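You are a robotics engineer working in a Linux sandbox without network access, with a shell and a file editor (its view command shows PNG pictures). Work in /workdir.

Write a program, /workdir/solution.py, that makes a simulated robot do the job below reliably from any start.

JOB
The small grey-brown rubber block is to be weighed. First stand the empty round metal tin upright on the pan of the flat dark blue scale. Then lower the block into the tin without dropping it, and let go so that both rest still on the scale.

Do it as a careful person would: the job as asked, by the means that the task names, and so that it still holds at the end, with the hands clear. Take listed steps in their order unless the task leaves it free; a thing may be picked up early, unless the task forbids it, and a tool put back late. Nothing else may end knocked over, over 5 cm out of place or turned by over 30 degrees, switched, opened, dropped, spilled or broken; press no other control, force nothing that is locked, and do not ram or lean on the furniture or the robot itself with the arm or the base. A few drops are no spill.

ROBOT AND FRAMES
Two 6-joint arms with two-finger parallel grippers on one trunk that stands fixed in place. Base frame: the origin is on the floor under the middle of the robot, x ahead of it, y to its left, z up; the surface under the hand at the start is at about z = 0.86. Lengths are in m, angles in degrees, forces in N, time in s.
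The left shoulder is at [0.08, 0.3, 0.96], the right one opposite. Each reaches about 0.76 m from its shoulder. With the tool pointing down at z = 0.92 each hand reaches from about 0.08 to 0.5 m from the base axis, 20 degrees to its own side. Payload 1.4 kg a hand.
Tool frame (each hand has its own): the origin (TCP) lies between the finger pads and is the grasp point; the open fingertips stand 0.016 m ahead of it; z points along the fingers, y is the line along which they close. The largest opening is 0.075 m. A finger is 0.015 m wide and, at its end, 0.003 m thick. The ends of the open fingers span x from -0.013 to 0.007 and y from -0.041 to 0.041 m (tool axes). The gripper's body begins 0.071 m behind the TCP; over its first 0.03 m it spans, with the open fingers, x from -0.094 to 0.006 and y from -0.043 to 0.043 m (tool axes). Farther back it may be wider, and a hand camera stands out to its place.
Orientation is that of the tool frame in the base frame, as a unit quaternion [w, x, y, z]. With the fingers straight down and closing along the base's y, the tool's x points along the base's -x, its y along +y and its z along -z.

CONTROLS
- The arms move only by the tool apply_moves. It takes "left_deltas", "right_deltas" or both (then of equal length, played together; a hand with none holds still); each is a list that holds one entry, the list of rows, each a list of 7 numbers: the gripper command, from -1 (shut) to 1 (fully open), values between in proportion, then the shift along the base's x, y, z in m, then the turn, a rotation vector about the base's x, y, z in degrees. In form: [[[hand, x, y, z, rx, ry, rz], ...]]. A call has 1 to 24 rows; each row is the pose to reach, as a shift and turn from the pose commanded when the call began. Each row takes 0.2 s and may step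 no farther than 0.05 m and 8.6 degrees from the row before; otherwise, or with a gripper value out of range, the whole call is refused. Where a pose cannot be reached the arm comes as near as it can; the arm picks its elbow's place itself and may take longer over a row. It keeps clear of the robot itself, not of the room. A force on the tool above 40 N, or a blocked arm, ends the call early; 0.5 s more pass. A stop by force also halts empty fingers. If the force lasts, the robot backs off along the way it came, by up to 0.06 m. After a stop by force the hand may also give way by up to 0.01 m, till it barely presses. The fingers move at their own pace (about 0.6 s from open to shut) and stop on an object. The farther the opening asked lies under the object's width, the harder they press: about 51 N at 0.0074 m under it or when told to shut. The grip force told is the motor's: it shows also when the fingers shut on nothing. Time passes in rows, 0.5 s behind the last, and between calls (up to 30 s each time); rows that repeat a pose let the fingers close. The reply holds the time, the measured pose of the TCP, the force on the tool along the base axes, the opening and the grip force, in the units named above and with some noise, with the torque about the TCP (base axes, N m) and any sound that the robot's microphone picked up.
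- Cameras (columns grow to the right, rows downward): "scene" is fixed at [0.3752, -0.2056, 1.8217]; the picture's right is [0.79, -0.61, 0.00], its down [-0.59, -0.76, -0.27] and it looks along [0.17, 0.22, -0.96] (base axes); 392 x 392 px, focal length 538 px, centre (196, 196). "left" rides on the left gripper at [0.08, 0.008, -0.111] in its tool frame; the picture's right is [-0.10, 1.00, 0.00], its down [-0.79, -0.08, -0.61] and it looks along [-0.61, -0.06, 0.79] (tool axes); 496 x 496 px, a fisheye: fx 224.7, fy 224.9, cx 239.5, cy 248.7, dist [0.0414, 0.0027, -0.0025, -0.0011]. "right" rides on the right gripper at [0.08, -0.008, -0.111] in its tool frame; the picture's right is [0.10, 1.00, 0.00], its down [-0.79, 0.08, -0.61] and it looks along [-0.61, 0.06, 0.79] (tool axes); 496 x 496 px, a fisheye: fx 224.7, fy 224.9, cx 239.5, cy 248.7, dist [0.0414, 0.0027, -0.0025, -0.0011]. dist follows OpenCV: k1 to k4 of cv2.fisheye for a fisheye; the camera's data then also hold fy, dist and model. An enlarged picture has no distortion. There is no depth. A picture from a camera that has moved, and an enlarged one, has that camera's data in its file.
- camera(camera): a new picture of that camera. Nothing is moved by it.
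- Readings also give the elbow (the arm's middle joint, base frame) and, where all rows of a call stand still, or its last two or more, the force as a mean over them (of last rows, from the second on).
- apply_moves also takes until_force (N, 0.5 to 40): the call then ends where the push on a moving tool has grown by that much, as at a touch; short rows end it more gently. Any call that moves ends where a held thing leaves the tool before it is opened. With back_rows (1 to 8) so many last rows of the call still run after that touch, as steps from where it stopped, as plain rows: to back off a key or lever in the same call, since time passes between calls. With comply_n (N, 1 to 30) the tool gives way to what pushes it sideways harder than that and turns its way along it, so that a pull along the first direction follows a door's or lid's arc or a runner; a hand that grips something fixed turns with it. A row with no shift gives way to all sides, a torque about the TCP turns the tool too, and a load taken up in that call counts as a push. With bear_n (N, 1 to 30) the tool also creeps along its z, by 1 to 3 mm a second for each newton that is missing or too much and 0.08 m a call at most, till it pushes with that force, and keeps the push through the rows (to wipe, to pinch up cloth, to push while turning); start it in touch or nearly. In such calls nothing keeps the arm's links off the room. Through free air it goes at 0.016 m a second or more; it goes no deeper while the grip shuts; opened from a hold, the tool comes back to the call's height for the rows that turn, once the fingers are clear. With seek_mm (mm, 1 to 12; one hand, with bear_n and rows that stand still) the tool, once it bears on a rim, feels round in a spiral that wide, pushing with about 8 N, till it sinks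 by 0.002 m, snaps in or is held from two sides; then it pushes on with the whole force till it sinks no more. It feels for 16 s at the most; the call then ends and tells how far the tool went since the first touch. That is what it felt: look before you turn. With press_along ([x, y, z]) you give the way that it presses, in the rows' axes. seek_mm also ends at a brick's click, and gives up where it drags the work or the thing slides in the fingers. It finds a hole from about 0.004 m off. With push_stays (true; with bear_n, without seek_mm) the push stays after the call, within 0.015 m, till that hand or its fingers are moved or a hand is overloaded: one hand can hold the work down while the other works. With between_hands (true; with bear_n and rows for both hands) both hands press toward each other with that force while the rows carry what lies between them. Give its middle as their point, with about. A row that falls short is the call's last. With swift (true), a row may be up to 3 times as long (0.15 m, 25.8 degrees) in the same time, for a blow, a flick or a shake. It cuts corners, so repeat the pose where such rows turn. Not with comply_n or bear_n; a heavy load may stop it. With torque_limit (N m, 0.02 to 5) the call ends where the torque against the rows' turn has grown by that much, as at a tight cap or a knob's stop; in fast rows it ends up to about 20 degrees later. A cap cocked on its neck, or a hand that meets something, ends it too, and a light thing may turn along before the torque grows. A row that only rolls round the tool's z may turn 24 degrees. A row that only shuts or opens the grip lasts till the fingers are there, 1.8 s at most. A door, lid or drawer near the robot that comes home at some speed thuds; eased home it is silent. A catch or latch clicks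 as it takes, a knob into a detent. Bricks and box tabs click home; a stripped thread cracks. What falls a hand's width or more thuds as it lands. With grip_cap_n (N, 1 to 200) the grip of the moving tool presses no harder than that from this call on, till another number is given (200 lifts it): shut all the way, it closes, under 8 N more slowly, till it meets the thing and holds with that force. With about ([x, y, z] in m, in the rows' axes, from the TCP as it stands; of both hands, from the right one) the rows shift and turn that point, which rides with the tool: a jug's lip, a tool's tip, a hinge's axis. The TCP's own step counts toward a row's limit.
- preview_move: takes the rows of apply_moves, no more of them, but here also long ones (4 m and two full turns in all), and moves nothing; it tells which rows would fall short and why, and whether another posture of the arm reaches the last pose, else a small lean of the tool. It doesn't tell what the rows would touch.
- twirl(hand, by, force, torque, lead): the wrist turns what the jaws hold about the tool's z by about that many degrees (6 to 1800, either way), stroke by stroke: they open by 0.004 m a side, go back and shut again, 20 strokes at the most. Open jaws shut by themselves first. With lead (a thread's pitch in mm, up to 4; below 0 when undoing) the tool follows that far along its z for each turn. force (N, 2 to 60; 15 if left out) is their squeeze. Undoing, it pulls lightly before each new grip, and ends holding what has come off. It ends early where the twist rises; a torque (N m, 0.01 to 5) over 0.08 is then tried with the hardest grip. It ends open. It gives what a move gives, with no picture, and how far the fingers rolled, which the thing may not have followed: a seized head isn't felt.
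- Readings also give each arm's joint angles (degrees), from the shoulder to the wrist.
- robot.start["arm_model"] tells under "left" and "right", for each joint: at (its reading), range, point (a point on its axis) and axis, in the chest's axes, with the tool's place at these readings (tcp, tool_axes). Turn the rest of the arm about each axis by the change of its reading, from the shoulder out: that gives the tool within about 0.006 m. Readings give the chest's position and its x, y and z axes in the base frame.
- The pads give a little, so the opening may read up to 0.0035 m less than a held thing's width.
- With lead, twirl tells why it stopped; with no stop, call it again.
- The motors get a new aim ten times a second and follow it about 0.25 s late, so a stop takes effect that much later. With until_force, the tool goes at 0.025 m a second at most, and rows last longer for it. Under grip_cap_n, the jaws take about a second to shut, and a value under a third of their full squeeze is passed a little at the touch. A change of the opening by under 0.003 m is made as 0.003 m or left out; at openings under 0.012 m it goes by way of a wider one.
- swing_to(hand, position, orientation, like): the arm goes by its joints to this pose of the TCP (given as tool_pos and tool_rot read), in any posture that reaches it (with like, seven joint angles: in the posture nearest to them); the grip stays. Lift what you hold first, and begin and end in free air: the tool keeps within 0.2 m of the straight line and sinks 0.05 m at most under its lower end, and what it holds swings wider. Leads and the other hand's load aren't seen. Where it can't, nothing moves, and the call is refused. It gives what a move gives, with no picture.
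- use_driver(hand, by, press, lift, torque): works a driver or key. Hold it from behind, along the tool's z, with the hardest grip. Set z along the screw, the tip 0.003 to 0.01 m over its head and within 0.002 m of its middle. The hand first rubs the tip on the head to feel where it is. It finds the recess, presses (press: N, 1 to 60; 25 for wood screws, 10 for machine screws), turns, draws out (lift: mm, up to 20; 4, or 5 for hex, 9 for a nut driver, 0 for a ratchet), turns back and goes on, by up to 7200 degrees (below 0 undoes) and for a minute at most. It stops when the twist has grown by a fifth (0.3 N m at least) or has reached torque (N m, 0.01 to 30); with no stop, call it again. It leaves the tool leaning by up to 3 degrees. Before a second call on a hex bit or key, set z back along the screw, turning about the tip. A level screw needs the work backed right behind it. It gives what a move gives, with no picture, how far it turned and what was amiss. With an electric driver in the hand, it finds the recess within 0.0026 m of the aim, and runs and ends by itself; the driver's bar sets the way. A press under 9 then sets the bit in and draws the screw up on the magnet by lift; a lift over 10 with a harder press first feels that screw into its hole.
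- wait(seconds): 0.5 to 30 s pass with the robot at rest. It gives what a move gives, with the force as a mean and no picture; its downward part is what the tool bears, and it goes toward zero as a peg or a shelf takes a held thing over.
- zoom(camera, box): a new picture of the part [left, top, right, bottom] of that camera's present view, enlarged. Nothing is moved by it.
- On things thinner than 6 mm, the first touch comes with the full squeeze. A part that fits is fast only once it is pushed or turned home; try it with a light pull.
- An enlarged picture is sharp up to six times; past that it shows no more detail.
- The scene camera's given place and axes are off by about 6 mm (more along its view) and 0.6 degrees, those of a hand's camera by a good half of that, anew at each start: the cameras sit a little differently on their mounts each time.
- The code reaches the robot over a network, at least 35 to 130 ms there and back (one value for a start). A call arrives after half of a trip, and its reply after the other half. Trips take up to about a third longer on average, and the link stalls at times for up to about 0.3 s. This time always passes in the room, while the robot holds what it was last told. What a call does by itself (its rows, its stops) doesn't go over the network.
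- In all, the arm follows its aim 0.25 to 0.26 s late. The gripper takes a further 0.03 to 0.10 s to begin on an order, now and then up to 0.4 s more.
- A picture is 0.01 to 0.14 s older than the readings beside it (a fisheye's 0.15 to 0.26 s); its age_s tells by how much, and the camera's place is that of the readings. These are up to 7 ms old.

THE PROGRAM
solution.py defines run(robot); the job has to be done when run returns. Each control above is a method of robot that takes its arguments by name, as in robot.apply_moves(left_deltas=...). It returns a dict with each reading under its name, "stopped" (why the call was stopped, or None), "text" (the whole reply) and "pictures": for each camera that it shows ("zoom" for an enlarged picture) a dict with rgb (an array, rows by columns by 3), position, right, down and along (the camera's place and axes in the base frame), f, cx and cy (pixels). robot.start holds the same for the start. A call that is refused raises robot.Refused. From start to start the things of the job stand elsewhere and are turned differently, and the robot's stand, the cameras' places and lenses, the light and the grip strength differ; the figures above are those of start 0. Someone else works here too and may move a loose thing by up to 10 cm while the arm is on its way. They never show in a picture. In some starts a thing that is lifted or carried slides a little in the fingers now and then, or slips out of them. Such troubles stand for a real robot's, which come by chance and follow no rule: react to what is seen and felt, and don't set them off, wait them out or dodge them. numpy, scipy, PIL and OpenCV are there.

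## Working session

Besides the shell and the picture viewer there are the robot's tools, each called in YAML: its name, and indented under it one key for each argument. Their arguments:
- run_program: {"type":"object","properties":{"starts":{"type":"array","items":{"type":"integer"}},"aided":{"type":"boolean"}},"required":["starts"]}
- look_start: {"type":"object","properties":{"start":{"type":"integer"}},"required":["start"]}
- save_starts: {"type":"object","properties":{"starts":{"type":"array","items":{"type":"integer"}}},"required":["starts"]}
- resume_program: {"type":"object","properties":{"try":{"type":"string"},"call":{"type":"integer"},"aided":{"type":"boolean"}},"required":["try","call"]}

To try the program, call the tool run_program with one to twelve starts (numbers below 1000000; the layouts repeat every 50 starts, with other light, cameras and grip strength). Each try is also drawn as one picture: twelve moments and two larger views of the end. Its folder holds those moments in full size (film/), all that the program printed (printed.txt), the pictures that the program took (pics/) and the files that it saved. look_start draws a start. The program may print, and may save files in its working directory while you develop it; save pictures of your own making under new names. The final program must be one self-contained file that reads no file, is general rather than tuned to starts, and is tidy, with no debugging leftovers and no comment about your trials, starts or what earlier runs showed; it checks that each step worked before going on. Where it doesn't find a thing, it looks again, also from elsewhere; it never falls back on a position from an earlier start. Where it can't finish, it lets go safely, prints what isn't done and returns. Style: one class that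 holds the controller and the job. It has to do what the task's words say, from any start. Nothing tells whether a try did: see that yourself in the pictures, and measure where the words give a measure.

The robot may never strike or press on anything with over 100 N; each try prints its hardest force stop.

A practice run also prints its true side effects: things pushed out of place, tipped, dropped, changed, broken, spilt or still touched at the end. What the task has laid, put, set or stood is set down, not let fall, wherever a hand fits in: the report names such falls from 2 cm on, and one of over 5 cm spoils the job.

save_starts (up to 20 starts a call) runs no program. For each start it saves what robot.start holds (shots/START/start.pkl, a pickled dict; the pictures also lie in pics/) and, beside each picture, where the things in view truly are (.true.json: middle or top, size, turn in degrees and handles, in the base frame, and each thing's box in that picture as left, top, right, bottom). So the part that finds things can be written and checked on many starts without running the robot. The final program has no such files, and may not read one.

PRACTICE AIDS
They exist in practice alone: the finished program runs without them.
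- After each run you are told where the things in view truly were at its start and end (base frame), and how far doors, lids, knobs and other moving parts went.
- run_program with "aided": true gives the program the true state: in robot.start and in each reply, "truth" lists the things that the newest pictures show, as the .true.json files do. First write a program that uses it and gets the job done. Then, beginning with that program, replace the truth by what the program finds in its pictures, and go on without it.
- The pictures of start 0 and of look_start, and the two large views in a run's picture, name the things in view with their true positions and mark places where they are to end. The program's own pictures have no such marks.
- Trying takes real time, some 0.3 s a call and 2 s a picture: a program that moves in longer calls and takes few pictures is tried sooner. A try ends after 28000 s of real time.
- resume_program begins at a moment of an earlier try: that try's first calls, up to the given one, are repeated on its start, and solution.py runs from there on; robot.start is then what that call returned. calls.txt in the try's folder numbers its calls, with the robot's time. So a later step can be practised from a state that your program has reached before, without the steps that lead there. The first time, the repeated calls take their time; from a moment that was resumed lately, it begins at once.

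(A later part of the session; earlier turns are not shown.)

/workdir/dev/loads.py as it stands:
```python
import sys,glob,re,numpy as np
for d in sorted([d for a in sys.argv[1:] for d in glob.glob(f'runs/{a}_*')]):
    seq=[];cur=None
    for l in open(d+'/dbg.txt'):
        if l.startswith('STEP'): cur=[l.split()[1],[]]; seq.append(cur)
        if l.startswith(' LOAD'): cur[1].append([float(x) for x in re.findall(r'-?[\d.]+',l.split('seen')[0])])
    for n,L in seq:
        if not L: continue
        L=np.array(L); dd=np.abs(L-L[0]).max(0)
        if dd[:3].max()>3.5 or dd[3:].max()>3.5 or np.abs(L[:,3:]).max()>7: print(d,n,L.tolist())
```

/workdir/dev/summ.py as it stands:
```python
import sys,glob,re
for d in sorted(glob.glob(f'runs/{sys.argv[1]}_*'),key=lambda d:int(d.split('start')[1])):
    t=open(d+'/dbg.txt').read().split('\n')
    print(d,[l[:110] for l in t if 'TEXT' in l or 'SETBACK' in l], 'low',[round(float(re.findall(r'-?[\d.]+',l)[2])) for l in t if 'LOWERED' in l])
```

run_program:
  starts: [51,52,53,54,55,56,57,58,60,61,62,63]
  aided: true

```text
start 51: the program ran to its end; ended at 97 s after 65 calls; force stops 0; side effects: none; picture: runs/012_start51/film.png
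truly, at the start (base frame, m): tack tin middle [0.595, -0.143, 0.885], turned -92.0 degrees; bench scale pan top [0.532, 0.15, 0.882], turned -90.0 degrees; crepe rubber block middle [0.434, -0.03, 0.871], turned -158.0 degrees; tissue sheet middle [0.59, -0.41, 0.86], its own corners [[0.728, -0.553, 0.86], [0.712, -0.253, 0.86], [0.452, -0.267, 0.86], [0.468, -0.567, 0.86]], 100% lying open; bench scale tare button middle [0.413, 0.072, 0.883], slid to -0.0 (shut 0.0, open 0.002); bench scale middle [0.514, 0.15, 0.871], turned -90.0 degrees; inspection ticket middle [0.84, -0.26, 0.86], turned -87.0 degrees
truly, at the end (base frame, m): tack tin middle [0.527, 0.144, 0.907], turned -52.0 degrees; bench scale pan top [0.532, 0.15, 0.882], turned -90.0 degrees; crepe rubber block middle [0.527, 0.143, 0.897], turned 159.0 degrees; tissue sheet middle [0.59, -0.41, 0.86], its own corners [[0.728, -0.553, 0.86], [0.712, -0.253, 0.86], [0.452, -0.267, 0.86], [0.468, -0.567, 0.86]], 100% lying open; bench scale middle [0.514, 0.15, 0.871], turned -90.0 degrees
truly, parts that move: bench scale tare button slides from 0 (shut) to 2 (open) mm: -0 at the start, -0 to -0 on the way, -0 at the end
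STEP tin right c2.3 tilt50 lean6 final True goal[0.519 0.121 0.882] sl90/26
STEP block left c1.6 tilt25 lean0 final True goal[0.52  0.124 0.886] sl17/57
The tin stands on the pan, with the block in it.

start 52: the program ran to its end; ended at 91 s after 61 calls; force stops 0; side effects: none; picture: runs/012_start52/film.png
truly, at the start (base frame, m): tack tin middle [0.64, -0.043, 0.885], turned 94.0 degrees; bench scale pan top [0.538, 0.15, 0.882], turned -90.0 degrees; crepe rubber block middle [0.376, -0.115, 0.871], turned -77.0 degrees; tissue sheet middle [0.54, -0.41, 0.86], its own corners [[0.678, -0.553, 0.86], [0.662, -0.253, 0.86], [0.402, -0.267, 0.86], [0.418, -0.567, 0.86]], 100% lying open; bench scale tare button middle [0.419, 0.072, 0.883], slid to -0.0 (shut 0.0, open 0.002); bench scale middle [0.52, 0.15, 0.871], turned -90.0 degrees; inspection ticket middle [0.79, -0.26, 0.86], turned -87.0 degrees; inspection ticket middle [0.79, -0.37, 0.86], turned -89.0 degrees; inspection ticket middle [0.79, -0.15, 0.86], turned -89.0 degrees
truly, at the end (base frame, m): tack tin middle [0.532, 0.142, 0.907], turned 106.0 degrees; bench scale pan top [0.538, 0.15, 0.882], turned -90.0 degrees; crepe rubber block middle [0.532, 0.142, 0.897], turned -21.0 degrees; tissue sheet middle [0.54, -0.41, 0.86], its own corners [[0.678, -0.553, 0.86], [0.662, -0.253, 0.86], [0.402, -0.267, 0.86], [0.418, -0.567, 0.86]], 100% lying open; bench scale middle [0.52, 0.15, 0.871], turned -90.0 degrees; bench scale tare button middle [0.419, 0.072, 0.883], slid to -0.0 (shut 0.0, open 0.002)
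truly, parts that move: bench scale tare button slides from 0 (shut) to 2 (open) mm: -0 at the start, -0 to -0 on the way, -0 at the end
STEP tin right c1.2 tilt50 lean6 final True goal[0.531 0.14  0.882] sl36/26
STEP block left c0.4 tilt20 lean0 final True goal[0.532 0.141 0.886] sl25/40
The tin stands on the pan, with the block in it.

start 53: the program ran to its end; ended at 101 s after 66 calls; force stops 0; side effects: none; picture: runs/012_start53/film.png
truly, at the start (base frame, m): tack tin middle [0.678, -0.207, 0.885], turned -132.0 degrees; bench scale pan top [0.57, 0.05, 0.882], turned -90.0 degrees; crepe rubber block middle [0.475, -0.186, 0.871], turned 138.0 degrees; bench scale tare button middle [0.451, -0.028, 0.883], slid to -0.0 (shut 0.0, open 0.002); tissue sheet middle [0.59, -0.51, 0.86], its own corners [[0.728, -0.653, 0.86], [0.712, -0.353, 0.86], [0.452, -0.367, 0.86], [0.468, -0.667, 0.86]], 100% lying open; bench scale middle [0.552, 0.05, 0.871], turned -90.0 degrees; inspection ticket middle [0.84, -0.25, 0.86], turned -89.0 degrees; inspection ticket middle [0.84, -0.36, 0.86], turned -87.0 degrees
truly, at the end (base frame, m): tack tin middle [0.537, 0.018, 0.907], turned -113.0 degrees; bench scale pan top [0.57, 0.05, 0.882], turned -90.0 degrees; crepe rubber block middle [0.537, 0.018, 0.897], turned -145.0 degrees; tissue sheet middle [0.59, -0.51, 0.86], its own corners [[0.728, -0.653, 0.86], [0.712, -0.353, 0.86], [0.452, -0.367, 0.86], [0.468, -0.667, 0.86]], 100% lying open
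truly, parts that move: bench scale tare button slides from 0 (shut) to 2 (open) mm: -0 at the start, -0 to -0 on the way, -0 at the end; detector switch turns from 0 (shut) to 90 (open) degrees: 0 at the start, 0 to 0 on the way, 0 at the end
STEP tin right c5.2 tilt45 lean6 final True goal[0.526 0.003 0.882] sl28/69
STEP block right c2.9 tilt34 lean0 final True goal[0.528 0.006 0.886] sl90/22
The tin stands on the pan, with the block in it.

start 54: the program ran to its end; ended at 96 s after 64 calls; force stops 0; side effects: none; picture: runs/012_start54/film.png
truly, at the start (base frame, m): tack tin middle [0.603, -0.209, 0.885], turned 13.0 degrees; bench scale pan top [0.548, -0.008, 0.882], turned -90.0 degrees; crepe rubber block middle [0.388, -0.221, 0.871], turned 136.0 degrees; bench scale tare button middle [0.429, -0.086, 0.883], slid to -0.0 (shut 0.0, open 0.002); tissue sheet middle [0.49, -0.46, 0.86], its own corners [[0.628, -0.603, 0.86], [0.612, -0.303, 0.86], [0.352, -0.317, 0.86], [0.368, -0.617, 0.86]], 100% lying open; bench scale middle [0.53, -0.008, 0.871], turned -90.0 degrees; inspection ticket middle [0.74, -0.31, 0.86], turned -87.0 degrees; inspection ticket middle [0.74, -0.2, 0.86], turned -89.0 degrees
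truly, at the end (base frame, m): tack tin middle [0.53, -0.016, 0.907], turned 30.0 degrees; bench scale pan top [0.548, -0.008, 0.882], turned -90.0 degrees; crepe rubber block middle [0.53, -0.016, 0.897], turned -150.0 degrees; tissue sheet middle [0.49, -0.46, 0.86], its own corners [[0.628, -0.603, 0.86], [0.612, -0.303, 0.86], [0.352, -0.317, 0.86], [0.368, -0.617, 0.86]], 100% lying open
truly, parts that move: bench scale tare button slides from 0 (shut) to 2 (open) mm: -0 at the start, -0 to -0 on the way, -0 at the end; detector switch turns from 0 (shut) to 90 (open) degrees: 0 at the start, 0 to 0 on the way, 0 at the end
STEP tin right c2.1 tilt30 lean6 final True goal[ 0.513 -0.013  0.882] sl42/36
STEP block right c1.7 tilt30 lean0 final True goal[ 0.514 -0.008  0.886] sl97/30
The tin stands on the pan, with the block in it.

start 55: the program ran to its end; ended at 137 s after 92 calls; force stops 0; side effects: none; picture: runs/012_start55/film.png
truly, at the start (base frame, m): tack tin middle [0.688, -0.153, 0.885], turned -101.0 degrees; bench scale pan top [0.551, 0.1, 0.882], turned -90.0 degrees; crepe rubber block middle [0.479, -0.235, 0.871], turned -146.0 degrees; tissue sheet middle [0.54, -0.46, 0.86], its own corners [[0.678, -0.603, 0.86], [0.662, -0.303, 0.86], [0.402, -0.317, 0.86], [0.418, -0.617, 0.86]], 100% lying open; bench scale middle [0.533, 0.1, 0.871], turned -90.0 degrees; bench scale tare button middle [0.432, 0.022, 0.883], slid to -0.0 (shut 0.0, open 0.002); inspection ticket middle [0.79, -0.31, 0.86], turned -87.0 degrees; inspection ticket middle [0.79, -0.2, 0.86], turned -89.0 degrees; inspection ticket middle [0.79, -0.42, 0.86], turned -89.0 degrees
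truly, at the end (base frame, m): tack tin middle [0.549, 0.102, 0.907], turned -73.0 degrees; bench scale pan top [0.551, 0.1, 0.882], turned -90.0 degrees; crepe rubber block middle [0.549, 0.102, 0.897], turned 160.0 degrees; tissue sheet middle [0.54, -0.46, 0.86], its own corners [[0.678, -0.603, 0.86], [0.662, -0.303, 0.86], [0.402, -0.317, 0.86], [0.418, -0.617, 0.86]], 100% lying open
truly, parts that move: bench scale tare button slides from 0 (shut) to 2 (open) mm: -0 at the start, -0 to -0 on the way, -0 at the end; detector switch turns from 0 (shut) to 90 (open) degrees: 0 at the start, 0 to 0 on the way, 0 at the end
STEP tin right c4.4 tilt50 lean6 final True goal[0.545 0.107 0.882] sl33/29
STEP block right c3.8 tilt20 lean0 final False goal[ 0.44 -0.09  0.86] sl78/56
STEP block left c1.0 tilt30 lean0 final True goal[0.545 0.108 0.886] sl29/44
The tin stands on the pan, with the block in it.

start 56: the program ran to its end; ended at 122 s after 79 calls; force stops 0; side effects: none; picture: runs/012_start56/film.png
truly, at the start (base frame, m): tack tin middle [0.594, 0.002, 0.885], turned 164.0 degrees; bench scale pan top [0.548, 0.229, 0.882], turned -90.0 degrees; crepe rubber block middle [0.404, -0.091, 0.871], turned -58.0 degrees; bench scale tare button middle [0.429, 0.151, 0.883], slid to -0.0 (shut 0.0, open 0.002); tissue sheet middle [0.49, -0.51, 0.86], its own corners [[0.628, -0.653, 0.86], [0.612, -0.353, 0.86], [0.352, -0.367, 0.86], [0.368, -0.667, 0.86]], 100% lying open; bench scale middle [0.53, 0.229, 0.871], turned -90.0 degrees; inspection ticket middle [0.74, -0.25, 0.86], turned -89.0 degrees; inspection ticket middle [0.74, -0.36, 0.86], turned -87.0 degrees; inspection ticket middle [0.74, -0.47, 0.86],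 turned -89.0 degrees
truly, at the end (base frame, m): tack tin middle [0.551, 0.231, 0.907], turned 170.0 degrees; bench scale pan top [0.548, 0.229, 0.882], turned -90.0 degrees; crepe rubber block middle [0.551, 0.231, 0.897], turned -11.0 degrees; tissue sheet middle [0.49, -0.51, 0.86], its own corners [[0.628, -0.653, 0.86], [0.612, -0.353, 0.86], [0.352, -0.367, 0.86], [0.368, -0.667, 0.86]], 100% lying open; bench scale middle [0.53, 0.229, 0.871], turned -90.0 degrees; bench scale tare button middle [0.429, 0.151, 0.883], slid to -0.0 (shut 0.0, open 0.002)
truly, parts that move: bench scale tare button slides from 0 (shut) to 2 (open) mm: -0 at the start, -0 to -0 on the way, -0 at the end
STEP tin left c0.8 tilt45 lean6 final True goal[0.544 0.221 0.882] sl36/136
Setback: the tin is not where it was
STEP tin left c1.3 tilt38 lean6 final True goal[0.544 0.221 0.882] sl23/104
STEP block left c0.5 tilt25 lean0 final True goal[0.547 0.22  0.886] sl34/50
The tin stands on the pan, with the block in it.

start 57: the program ran to its end; ended at 104 s after 69 calls; force stops 0; side effects: none; picture: runs/012_start57/film.png
truly, at the start (base frame, m): tack tin middle [0.729, -0.105, 0.885], turned -10.0 degrees; bench scale pan top [0.548, 0.128, 0.882], turned -90.0 degrees; crepe rubber block middle [0.409, -0.15, 0.871], turned 123.0 degrees; bench scale middle [0.53, 0.128, 0.871], turned -90.0 degrees; tissue sheet middle [0.49, -0.51, 0.86], its own corners [[0.628, -0.653, 0.86], [0.612, -0.353, 0.86], [0.352, -0.367, 0.86], [0.368, -0.667, 0.86]], 100% lying open; bench scale tare button middle [0.429, 0.05, 0.883], slid to -0.0 (shut 0.0, open 0.002); inspection ticket middle [0.74, -0.25, 0.86], turned -89.0 degrees; inspection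 ticket middle [0.74, -0.36, 0.86], turned -87.0 degrees; inspection ticket middle [0.74, -0.47, 0.86], turned -89.0 degrees
truly, at the end (base frame, m): tack tin middle [0.538, 0.128, 0.907], turned -4.0 degrees; bench scale pan top [0.548, 0.128, 0.882], turned -90.0 degrees; crepe rubber block middle [0.538, 0.129, 0.897], turned 161.0 degrees; tissue sheet middle [0.49, -0.51, 0.86], its own corners [[0.628, -0.653, 0.86], [0.612, -0.353, 0.86], [0.352, -0.367, 0.86], [0.368, -0.667, 0.86]], 100% lying open
truly, parts that move: bench scale tare button slides from 0 (shut) to 2 (open) mm: -0 at the start, -0 to -0 on the way, -0 at the end; detector switch turns from 0 (shut) to 90 (open) degrees: 0 at the start, 0 to 0 on the way, 0 at the end
STEP tin right c4.5 tilt50 lean22 final True goal[0.535 0.123 0.882] sl16/26
STEP block left c1.9 tilt34 lean0 final True goal[0.533 0.124 0.886] sl26/75
The tin stands on the pan, with the block in it.

start 58: the program ran to its end; ended at 117 s after 71 calls; force stops 0; side effects: none; picture: runs/012_start58/film.png
truly, at the start (base frame, m): tack tin middle [0.625, -0.019, 0.885], turned 26.0 degrees; bench scale pan top [0.598, 0.262, 0.882], turned -90.0 degrees; crepe rubber block middle [0.464, -0.006, 0.871], turned 67.0 degrees; bench scale tare button middle [0.479, 0.184, 0.883], slid to -0.0 (shut 0.0, open 0.002); bench scale middle [0.58, 0.262, 0.871], turned -90.0 degrees; tissue sheet middle [0.54, -0.46, 0.86], its own corners [[0.678, -0.603, 0.86], [0.662, -0.303, 0.86], [0.402, -0.317, 0.86], [0.418, -0.617, 0.86]], 100% lying open; inspection ticket middle [0.79, -0.31, 0.86], turned -87.0 degrees; inspection ticket middle [0.79, -0.2, 0.86], turned -89.0 degrees;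 inspection ticket middle [0.79, -0.42, 0.86], turned -89.0 degrees
truly, at the end (base frame, m): tack tin middle [0.592, 0.266, 0.907], turned 81.0 degrees; bench scale pan top [0.598, 0.262, 0.882], turned -90.0 degrees; crepe rubber block middle [0.592, 0.266, 0.897], turned 179.0 degrees; tissue sheet middle [0.54, -0.46, 0.86], its own corners [[0.678, -0.603, 0.86], [0.662, -0.303, 0.86], [0.402, -0.317, 0.86], [0.418, -0.617, 0.86]], 100% lying open; bench scale tare button middle [0.479, 0.184, 0.883], slid to -0.0 (shut 0.0, open 0.002); bench scale middle [0.58, 0.262, 0.871], turned -90.0 degrees
truly, parts that move: bench scale tare button slides from 0 (shut) to 2 (open) mm: -0 at the start, -0 to -0 on the way, -0 at the end
STEP tin left c2.8 tilt45 lean6 final True goal[0.579 0.287 0.882] sl25/105
Setback: the tin is not where it was
STEP tin left c4.6 tilt50 lean22 final True goal[0.579 0.287 0.882] sl25/126
STEP block left c2.3 tilt30 lean0 final True goal[0.577 0.286 0.886] sl19/45
The tin stands on the pan, with the block in it.

start 60: the program ran to its end; ended at 140 s after 93 calls; force stops 0; side effects: none; picture: runs/012_start60/film.png
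truly, at the start (base frame, m): tack tin middle [0.708, -0.062, 0.885], turned -96.0 degrees; bench scale pan top [0.548, 0.184, 0.882], turned -90.0 degrees; crepe rubber block middle [0.431, -0.066, 0.871], turned 31.0 degrees; tissue sheet middle [0.49, -0.46, 0.86], its own corners [[0.628, -0.603, 0.86], [0.612, -0.303, 0.86], [0.352, -0.317, 0.86], [0.368, -0.617, 0.86]], 100% lying open; bench scale tare button middle [0.429, 0.106, 0.883], slid to -0.0 (shut 0.0, open 0.002); bench scale middle [0.53, 0.184, 0.871], turned -90.0 degrees; inspection ticket middle [0.74, -0.31, 0.86], turned -87.0 degrees; inspection ticket middle [0.74, -0.2, 0.86], turned -89.0 degrees; inspection ticket middle [0.74, -0.42, 0.86], turned -89.0 degrees
truly, at the end (base frame, m): tack tin middle [0.538, 0.166, 0.907], turned -56.0 degrees; bench scale pan top [0.547, 0.188, 0.882], turned -89.0 degrees; crepe rubber block middle [0.538, 0.166, 0.897], turned -15.0 degrees; tissue sheet middle [0.49, -0.46, 0.86], its own corners [[0.628, -0.603, 0.86], [0.612, -0.303, 0.86], [0.352, -0.317, 0.86], [0.368, -0.617, 0.86]], 100% lying open; bench scale middle [0.529, 0.188, 0.871], turned -89.0 degrees; bench scale tare button middle [0.43, 0.108, 0.883], slid to -0.0 (shut 0.0, open 0.002)
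truly, parts that move: bench scale tare button slides from 0 (shut) to 2 (open) mm: -0 at the start, -0 to -0 on the way, -0 at the end; detector switch turns from 0 (shut) to 90 (open) degrees: 0 at the start, 0 to 0 on the way, 0 at the end
STEP tin right c5.5 tilt50 lean22 final True goal[0.531 0.151 0.882] sl25/21
STEP block right c2.8 tilt20 lean0 final False goal[ 0.46 -0.01  0.86] sl94/37
STEP block left c0.6 tilt20 lean0 final True goal[0.54  0.158 0.886] sl33/37
The tin stands on the pan, with the block in it.

start 61: the program ran to its end; ended at 146 s after 94 calls; force stops 0; side effects: none; picture: runs/012_start61/film.png
truly, at the start (base frame, m): tack tin middle [0.683, -0.072, 0.885], turned 140.0 degrees; bench scale pan top [0.598, 0.229, 0.882], turned -90.0 degrees; crepe rubber block middle [0.382, -0.038, 0.871], turned -88.0 degrees; tissue sheet middle [0.54, -0.41, 0.86], its own corners [[0.678, -0.553, 0.86], [0.662, -0.253, 0.86], [0.402, -0.267, 0.86], [0.418, -0.567, 0.86]], 100% lying open; bench scale middle [0.58, 0.229, 0.871], turned -90.0 degrees; inspection ticket middle [0.79, -0.26, 0.86], turned -87.0 degrees; inspection ticket middle [0.79, -0.37, 0.86], turned -89.0 degrees; inspection ticket middle [0.79, -0.15, 0.86], turned -89.0 degrees
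truly, at the end (base frame, m): tack tin middle [0.586, 0.231, 0.907], turned -138.0 degrees; bench scale pan top [0.598, 0.229, 0.882], turned -90.0 degrees; crepe rubber block middle [0.586, 0.231, 0.897], turned -11.0 degrees; tissue sheet middle [0.54, -0.41, 0.86], its own corners [[0.678, -0.553, 0.86], [0.662, -0.253, 0.86], [0.402, -0.267, 0.86], [0.418, -0.567, 0.86]], 100% lying open; bench scale tare button middle [0.479, 0.151, 0.883], slid to -0.0 (shut 0.0, open 0.002); bench scale middle [0.58, 0.229, 0.871], turned -90.0 degrees
truly, parts that move: bench scale tare button slides from 0 (shut) to 2 (open) mm: -0 at the start, -0 to -0 on the way, -0 at the end
STEP tin right c4.2 tilt50 lean6 final False goal[0.54 0.01 0.86] sl22/82
STEP tin left c1.3 tilt30 lean6 final True goal[0.575 0.226 0.882] sl32/40
Setback: the tin is not where it was
STEP tin left c1.8 tilt38 lean6 final True goal[0.575 0.226 0.882] sl29/74
STEP block left c1.3 tilt30 lean0 final True goal[0.586 0.226 0.886] sl98/44
The tin stands on the pan, with the block in it.

start 62: the program ran to its end; ended at 116 s after 75 calls; force stops 0; side effects: none; picture: runs/012_start62/film.png
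truly, at the start (base frame, m): tack tin middle [0.662, -0.019, 0.885], turned -172.0 degrees; bench scale pan top [0.548, 0.263, 0.882], turned -90.0 degrees; crepe rubber block middle [0.386, 0.031, 0.871], turned -111.0 degrees; bench scale tare button middle [0.429, 0.185, 0.883], slid to -0.0 (shut 0.0, open 0.002); tissue sheet middle [0.49, -0.46, 0.86], its own corners [[0.628, -0.603, 0.86], [0.612, -0.303, 0.86], [0.352, -0.317, 0.86], [0.368, -0.617, 0.86]], 100% lying open; bench scale middle [0.53, 0.263, 0.871], turned -90.0 degrees; inspection ticket middle [0.74, -0.31, 0.86], turned -87.0 degrees; inspection ticket middle [0.74, -0.2, 0.86], turned -89.0 degrees; inspection ticket middle [0.74, -0.42, 0.86], turned -89.0 degrees
truly, at the end (base frame, m): tack tin middle [0.554, 0.266, 0.907], turned -170.0 degrees; bench scale pan top [0.548, 0.263, 0.882], turned -90.0 degrees; crepe rubber block middle [0.554, 0.267, 0.897], turned 1.0 degrees; tissue sheet middle [0.49, -0.46, 0.86], its own corners [[0.628, -0.603, 0.86], [0.612, -0.303, 0.86], [0.352, -0.317, 0.86], [0.368, -0.617, 0.86]], 100% lying open; bench scale tare button middle [0.429, 0.185, 0.883], slid to -0.0 (shut 0.0, open 0.002); bench scale middle [0.53, 0.263, 0.871], turned -90.0 degrees
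truly, parts that move: bench scale tare button slides from 0 (shut) to 2 (open) mm: -0 at the start, -0 to -0 on the way, -0 at the end
STEP tin left c1.9 tilt50 lean14 final True goal[0.543 0.278 0.882] sl26/137
STEP block left c1.1 tilt20 lean0 final True goal[0.545 0.279 0.886] sl58/41
The tin stands on the pan, with the block in it.

start 63: the program ran to its end; ended at 121 s after 75 calls; force stops 0; side effects: none; picture: runs/012_start63/film.png
truly, at the start (base frame, m): tack tin middle [0.623, -0.067, 0.885], turned -65.0 degrees; bench scale pan top [0.548, 0.235, 0.882], turned -90.0 degrees; crepe rubber block middle [0.376, -0.008, 0.871], turned 38.0 degrees; bench scale tare button middle [0.429, 0.157, 0.883], slid to -0.0 (shut 0.0, open 0.002); tissue sheet middle [0.49, -0.51, 0.86], its own corners [[0.628, -0.653, 0.86], [0.612, -0.353, 0.86], [0.352, -0.367, 0.86], [0.368, -0.667, 0.86]], 100% lying open; bench scale middle [0.53, 0.235, 0.871], turned -90.0 degrees; inspection ticket middle [0.74, -0.25, 0.86], turned -89.0 degrees; inspection ticket middle [0.74, -0.36, 0.86], turned -87.0 degrees; inspection ticket middle [0.74, -0.47, 0.86], turned -89.0 degrees
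truly, at the end (base frame, m): tack tin middle [0.552, 0.24, 0.907], turned -9.0 degrees; bench scale pan top [0.548, 0.235, 0.882], turned -90.0 degrees; crepe rubber block middle [0.552, 0.24, 0.897], turned -5.0 degrees; tissue sheet middle [0.49, -0.51, 0.86], its own corners [[0.628, -0.653, 0.86], [0.612, -0.353, 0.86], [0.352, -0.367, 0.86], [0.368, -0.667, 0.86]], 100% lying open; bench scale tare button middle [0.429, 0.157, 0.883], slid to -0.0 (shut 0.0, open 0.002); bench scale middle [0.53, 0.235, 0.871], turned -90.0 degrees
truly, parts that move: bench scale tare button slides from 0 (shut) to 2 (open) mm: -0 at the start, -0 to -0 on the way, -0 at the end; detector switch turns from 0 (shut) to 90 (open) degrees: 0 at the start, 0 to 0 on the way, 0 at the end
STEP tin left c1.9 tilt50 lean6 final True goal[0.553 0.244 0.882] sl25/134
STEP block left c1.3 tilt20 lean0 final True goal[0.56  0.25  0.886] sl50/44
Setback: the block is not where it was
STEP block left c2.1 tilt25 lean0 final True goal[0.557 0.248 0.886] sl23/66
The tin stands on the pan, with the block in it.
```

```bash
cd /workdir && python dev/summ.py 012; python dev/loads.py 012; grep -n -B8 -A12 '12.7' runs/011_start100/dbg.txt | cut -c1-220; grep -v '   fit' runs/012_start60/dbg.txt | cut -c1-220 | sed -n 1,200p | grep -E 'SURVEY|STEP|SEEN|LOAD|LOWERED'
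```

```text
runs/012_start51 [] low [1, 1, 1, -3]
runs/012_start52 [] low [-3, 2, 0, -3]
runs/012_start53 [] low [-1, 1, 0, 1]
runs/012_start54 [] low [2, 4, 1, -2]
runs/012_start55 [] low [1, 0, -1, 5, 0, 1]
runs/012_start56 ['SETBACK the tin is not where it was'] low [0, 0, 0, -2]
runs/012_start57 [] low [-3, 8, -3, -4]
runs/012_start58 ['SETBACK the tin is not where it was'] low [1, 0, 0, 1]
runs/012_start60 [] low [-1, 4, 2, -3, 1, -1]
runs/012_start61 ['SETBACK the tin is not where it was'] low [0, 6, 0, 2, 0, -3]
runs/012_start62 [] low [-3, 2, -1, 2]
runs/012_start63 ['SETBACK the block is not where it was'] low [-8, 1, 1, -3]
runs/012_start56 block [[0.7, -0.4, 1.9, -0.5, -0.3, -0.1], [1.1, -0.5, 3.5, -0.8, -4.1, 0.4], [0.7, -0.4, 1.7, -1.0, -0.8, 0.2]]
runs/012_start62 tin [[2.3, 1.3, 3.1, 0.7, -2.6, -0.0], [2.3, 2.2, -1.9, 2.9, 0.6, 0.1]]
70- SEEN block [ 0.459 -0.098  0.876] off 3 0.009
71- LOWER to [ 0.46  -0.101  0.885]
72-  [48 80s] send3 l w0.075 F[0.1, 0.7, 1.6] tcp[ 0.459 -0.101  0.904] lag[-0.9 -1.4  8.5] sl1 tin[0.583, 0.083, 0.907]t0f0.882 block[0.447, -0.125, 0.871]t0f0.86
73-  [49 81s] send3 l w0.075 F[-1.7, -0.1, 1.2] tcp[ 0.46  -0.102  0.892] lag[-1.  -1.8  8.8] sl2 tin[0.583, 0.083, 0.907]t0f0.882 block[0.447, -0.125, 0.871]t0f0.86
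74-  [50 83s] send3 l w0.075 F[-8.0, 8.1, -0.7] tcp[ 0.46  -0.101  0.886] lag[-1.6 -1.5  7. ] sl3 tin[0.583, 0.083, 0.907]t0f0.882 block[0.447, -0.125, 0.871]t0f0.86
75- LOWERED [ 0.2 -0.1  1.  -0.   0.2 -0.1]
76-  [51 84s] send2 l w0.0466 F[-1.4, 1.3, 1.2] tcp[ 0.46  -0.101  0.886] lag[-1.4 -1.5  6.1] sl3 tin[0.583, 0.083, 0.907]t0f0.882 block[0.447, -0.125, 0.871]t0f0.86
77-  [52 86s] send5 l w0.0466 F[-3.7, 4.4, -3.7] tcp[ 0.458 -0.1    0.91 ] lag[ -1.9   1.5 -13.6] sl3 tin[0.583, 0.083, 0.907]t0f0.882 block[0.447, -0.123, 0.895]t1f0.883
78:     fit 15 block m0.60 sh0.63 su4.7 [ -0.3  -0.   12.7 -23.2  -7.6   0.4]
79: LOAD [  0.2  -0.2  12.7   0.5 -24.4   0.5] seen [ 0.457 -0.095  0.912]
80-  [54 89s] send12 l w0.0466 F[-2.7, 0.8, -0.6] tcp[0.587 0.106 0.98 ] lag[-1.6 -0.9 -0.1] sl1 tin[0.583, 0.083, 0.907]t0f0.882 block[0.582, 0.081, 0.969]t5f0.954
81-     fit 16 block m0.62 sh0.76 su4.3 [ -1.7   0.7 -12.4   8.4  22.8  -0.3]
82- LOAD [-2.7 -0.2  0.4  0.5 -0.1  0.1] seen [0.584 0.107 0.97 ]
83-     fit 16 tin m0.73 sh0.77 su1.5 [ 1.4  1.1  2.5 -0.4 -1.5  0. ]
84- SEEN tin [0.583 0.11  0.91 ] off 3 0.035
85-  [56 91s] send3 l w0.0466 F[0.4, -1.1, 1.1] tcp[0.587 0.109 0.971] lag[-1.9 -1.  -1. ] sl3 tin[0.583, 0.083, 0.907]t0f0.882 block[0.583, 0.084, 0.96]t4f0.946
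86-     fit 17 block m0.61 sh0.76 su0.3 [ 0.2 -0.3 -0.   0.2 -0.1 -0.1]
87- LOAD [-2.4 -0.4  0.4  0.7 -0.2 -0. ] seen [0.585 0.109 0.962]
88-     fit 17 tin m0.75 sh0.77 su0.8 [ 1.   1.   3.2  0.  -0.1  0. ]
89- SEEN tin [0.584 0.109 0.91 ] off 3 0.035
90- LOWER to [0.587 0.109 0.91 ]
91-  [58 93s] send3 l w0.0466 F[1.6, -1.1, 0.5] tcp[0.588 0.11  0.962] lag[-1.8 -0.5  2. ] sl1 tin[0.583, 0.083, 0.907]t0f0.882 block[0.583, 0.084, 0.951]t3f0.938
SURVEY {'scale': ([0.53, 0.174, 0.871], 0, 0, 0.57, 0.022), 'tin': ([0.707, -0.068, 0.885], 0, 0, 0.77, 0.05), 'block': ([0.433, -0.074, 0.871], 31, 0, 0.53, 0.022)} {'tin': 74, 'block': 105}
STEP tin right c5.5 tilt50 lean22 final True goal[0.531 0.151 0.882] sl25/21
 SEEN tin [ 0.695 -0.084  0.893] off 22 0.028
 SEEN tin [ 0.693 -0.084  0.893] off 1 0.009
 LOWERED [ 0.3 -0.1 -1.  -0.3 -0.2  0.1]
 LOAD [-2.5 -2.7  2.1 -0.8  0.2  0. ] seen [ 0.679 -0.092  0.921]
 LOAD [-2.6 -4.1  0.3 -1.1  0.4 -0. ] seen [0.53  0.146 0.927]
 SEEN scale [0.533 0.174 0.878] off 7 0.035
 LOWERED [ 2.1  1.1  4.2 -0.3 -0.2  0. ]
SURVEY {'scale': ([0.53, 0.174, 0.871], 0, 0, 0.57, 0.022), 'tin': ([0.54, 0.158, 0.907], 0, 0, 0.78, 0.05), 'block': ([0.433, -0.074, 0.871], 31, 0, 0.53, 0.022)} {'tin': 76, 'block': 121}
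STEP block right c2.8 tilt20 lean0 final False goal[ 0.46 -0.01  0.86] sl94/37
 SEEN block [ 0.428 -0.079  0.868] off 8 0.028
 SEEN block [ 0.428 -0.08   0.868] off 1 0.009
 LOWERED [ 1.3 -0.   1.5 -0.3 -0.   0.2]
 LOAD [ 0.3 -0.5 -1.   0.2 -0.5 -0.3] seen [ 0.426 -0.082  0.895]
 LOAD [-0.1 -0.3 -0.9  0.4 -0.6 -0.6] seen [ 0.46  -0.012  0.91 ]
 LOWERED [ 1.7 -0.1 -3.  -0.1 -0.4  0.2]
SURVEY {'scale': ([0.53, 0.174, 0.871], 0, 0, 0.57, 0.022), 'tin': ([0.54, 0.158, 0.907], 0, 0, 0.78, 0.05), 'block': ([0.465, -0.006, 0.871], 1, 0, 0.56, 0.022)} {'tin': 82, 'block': 121}
STEP block left c0.6 tilt20 lean0 final True goal[0.54  0.158 0.886] sl33/37
 SEEN block [ 0.458 -0.012  0.872] off 9 0.028
 SEEN block [ 0.458 -0.014  0.872] off 2 0.009
 LOWERED [-0.9 -0.3  1.3 -0.   0.1  0.1]
 LOAD [ 1.3  0.  -0.9 -0.2 -0.2 -0.2] seen [ 0.458 -0.012  0.908]
 LOAD [ 1.1  0.  -0.9  0.4 -0.9 -0.2] seen [0.539 0.159 0.974]
 SEEN tin [0.538 0.155 0.91 ] off 4 0.035
 LOAD [ 0.5 -0.2 -1.2  0.   0.1 -0.4] seen [0.538 0.157 0.959]
 SEEN tin [0.537 0.153 0.91 ] off 6 0.035
 LOWERED [-0.3 -0.7 -0.9 -0.2 -0.6  0. ]
SURVEY {'scale': ([0.53, 0.174, 0.871], 0, 0, 0.57, 0.022), 'tin': ([0.538, 0.156, 0.907], 0, 0, 0.79, 0.05), 'block': ([0.541, 0.155, 0.897], -14, 0, 0.53, 0.022)} {'tin': 103, 'block': 121}
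```

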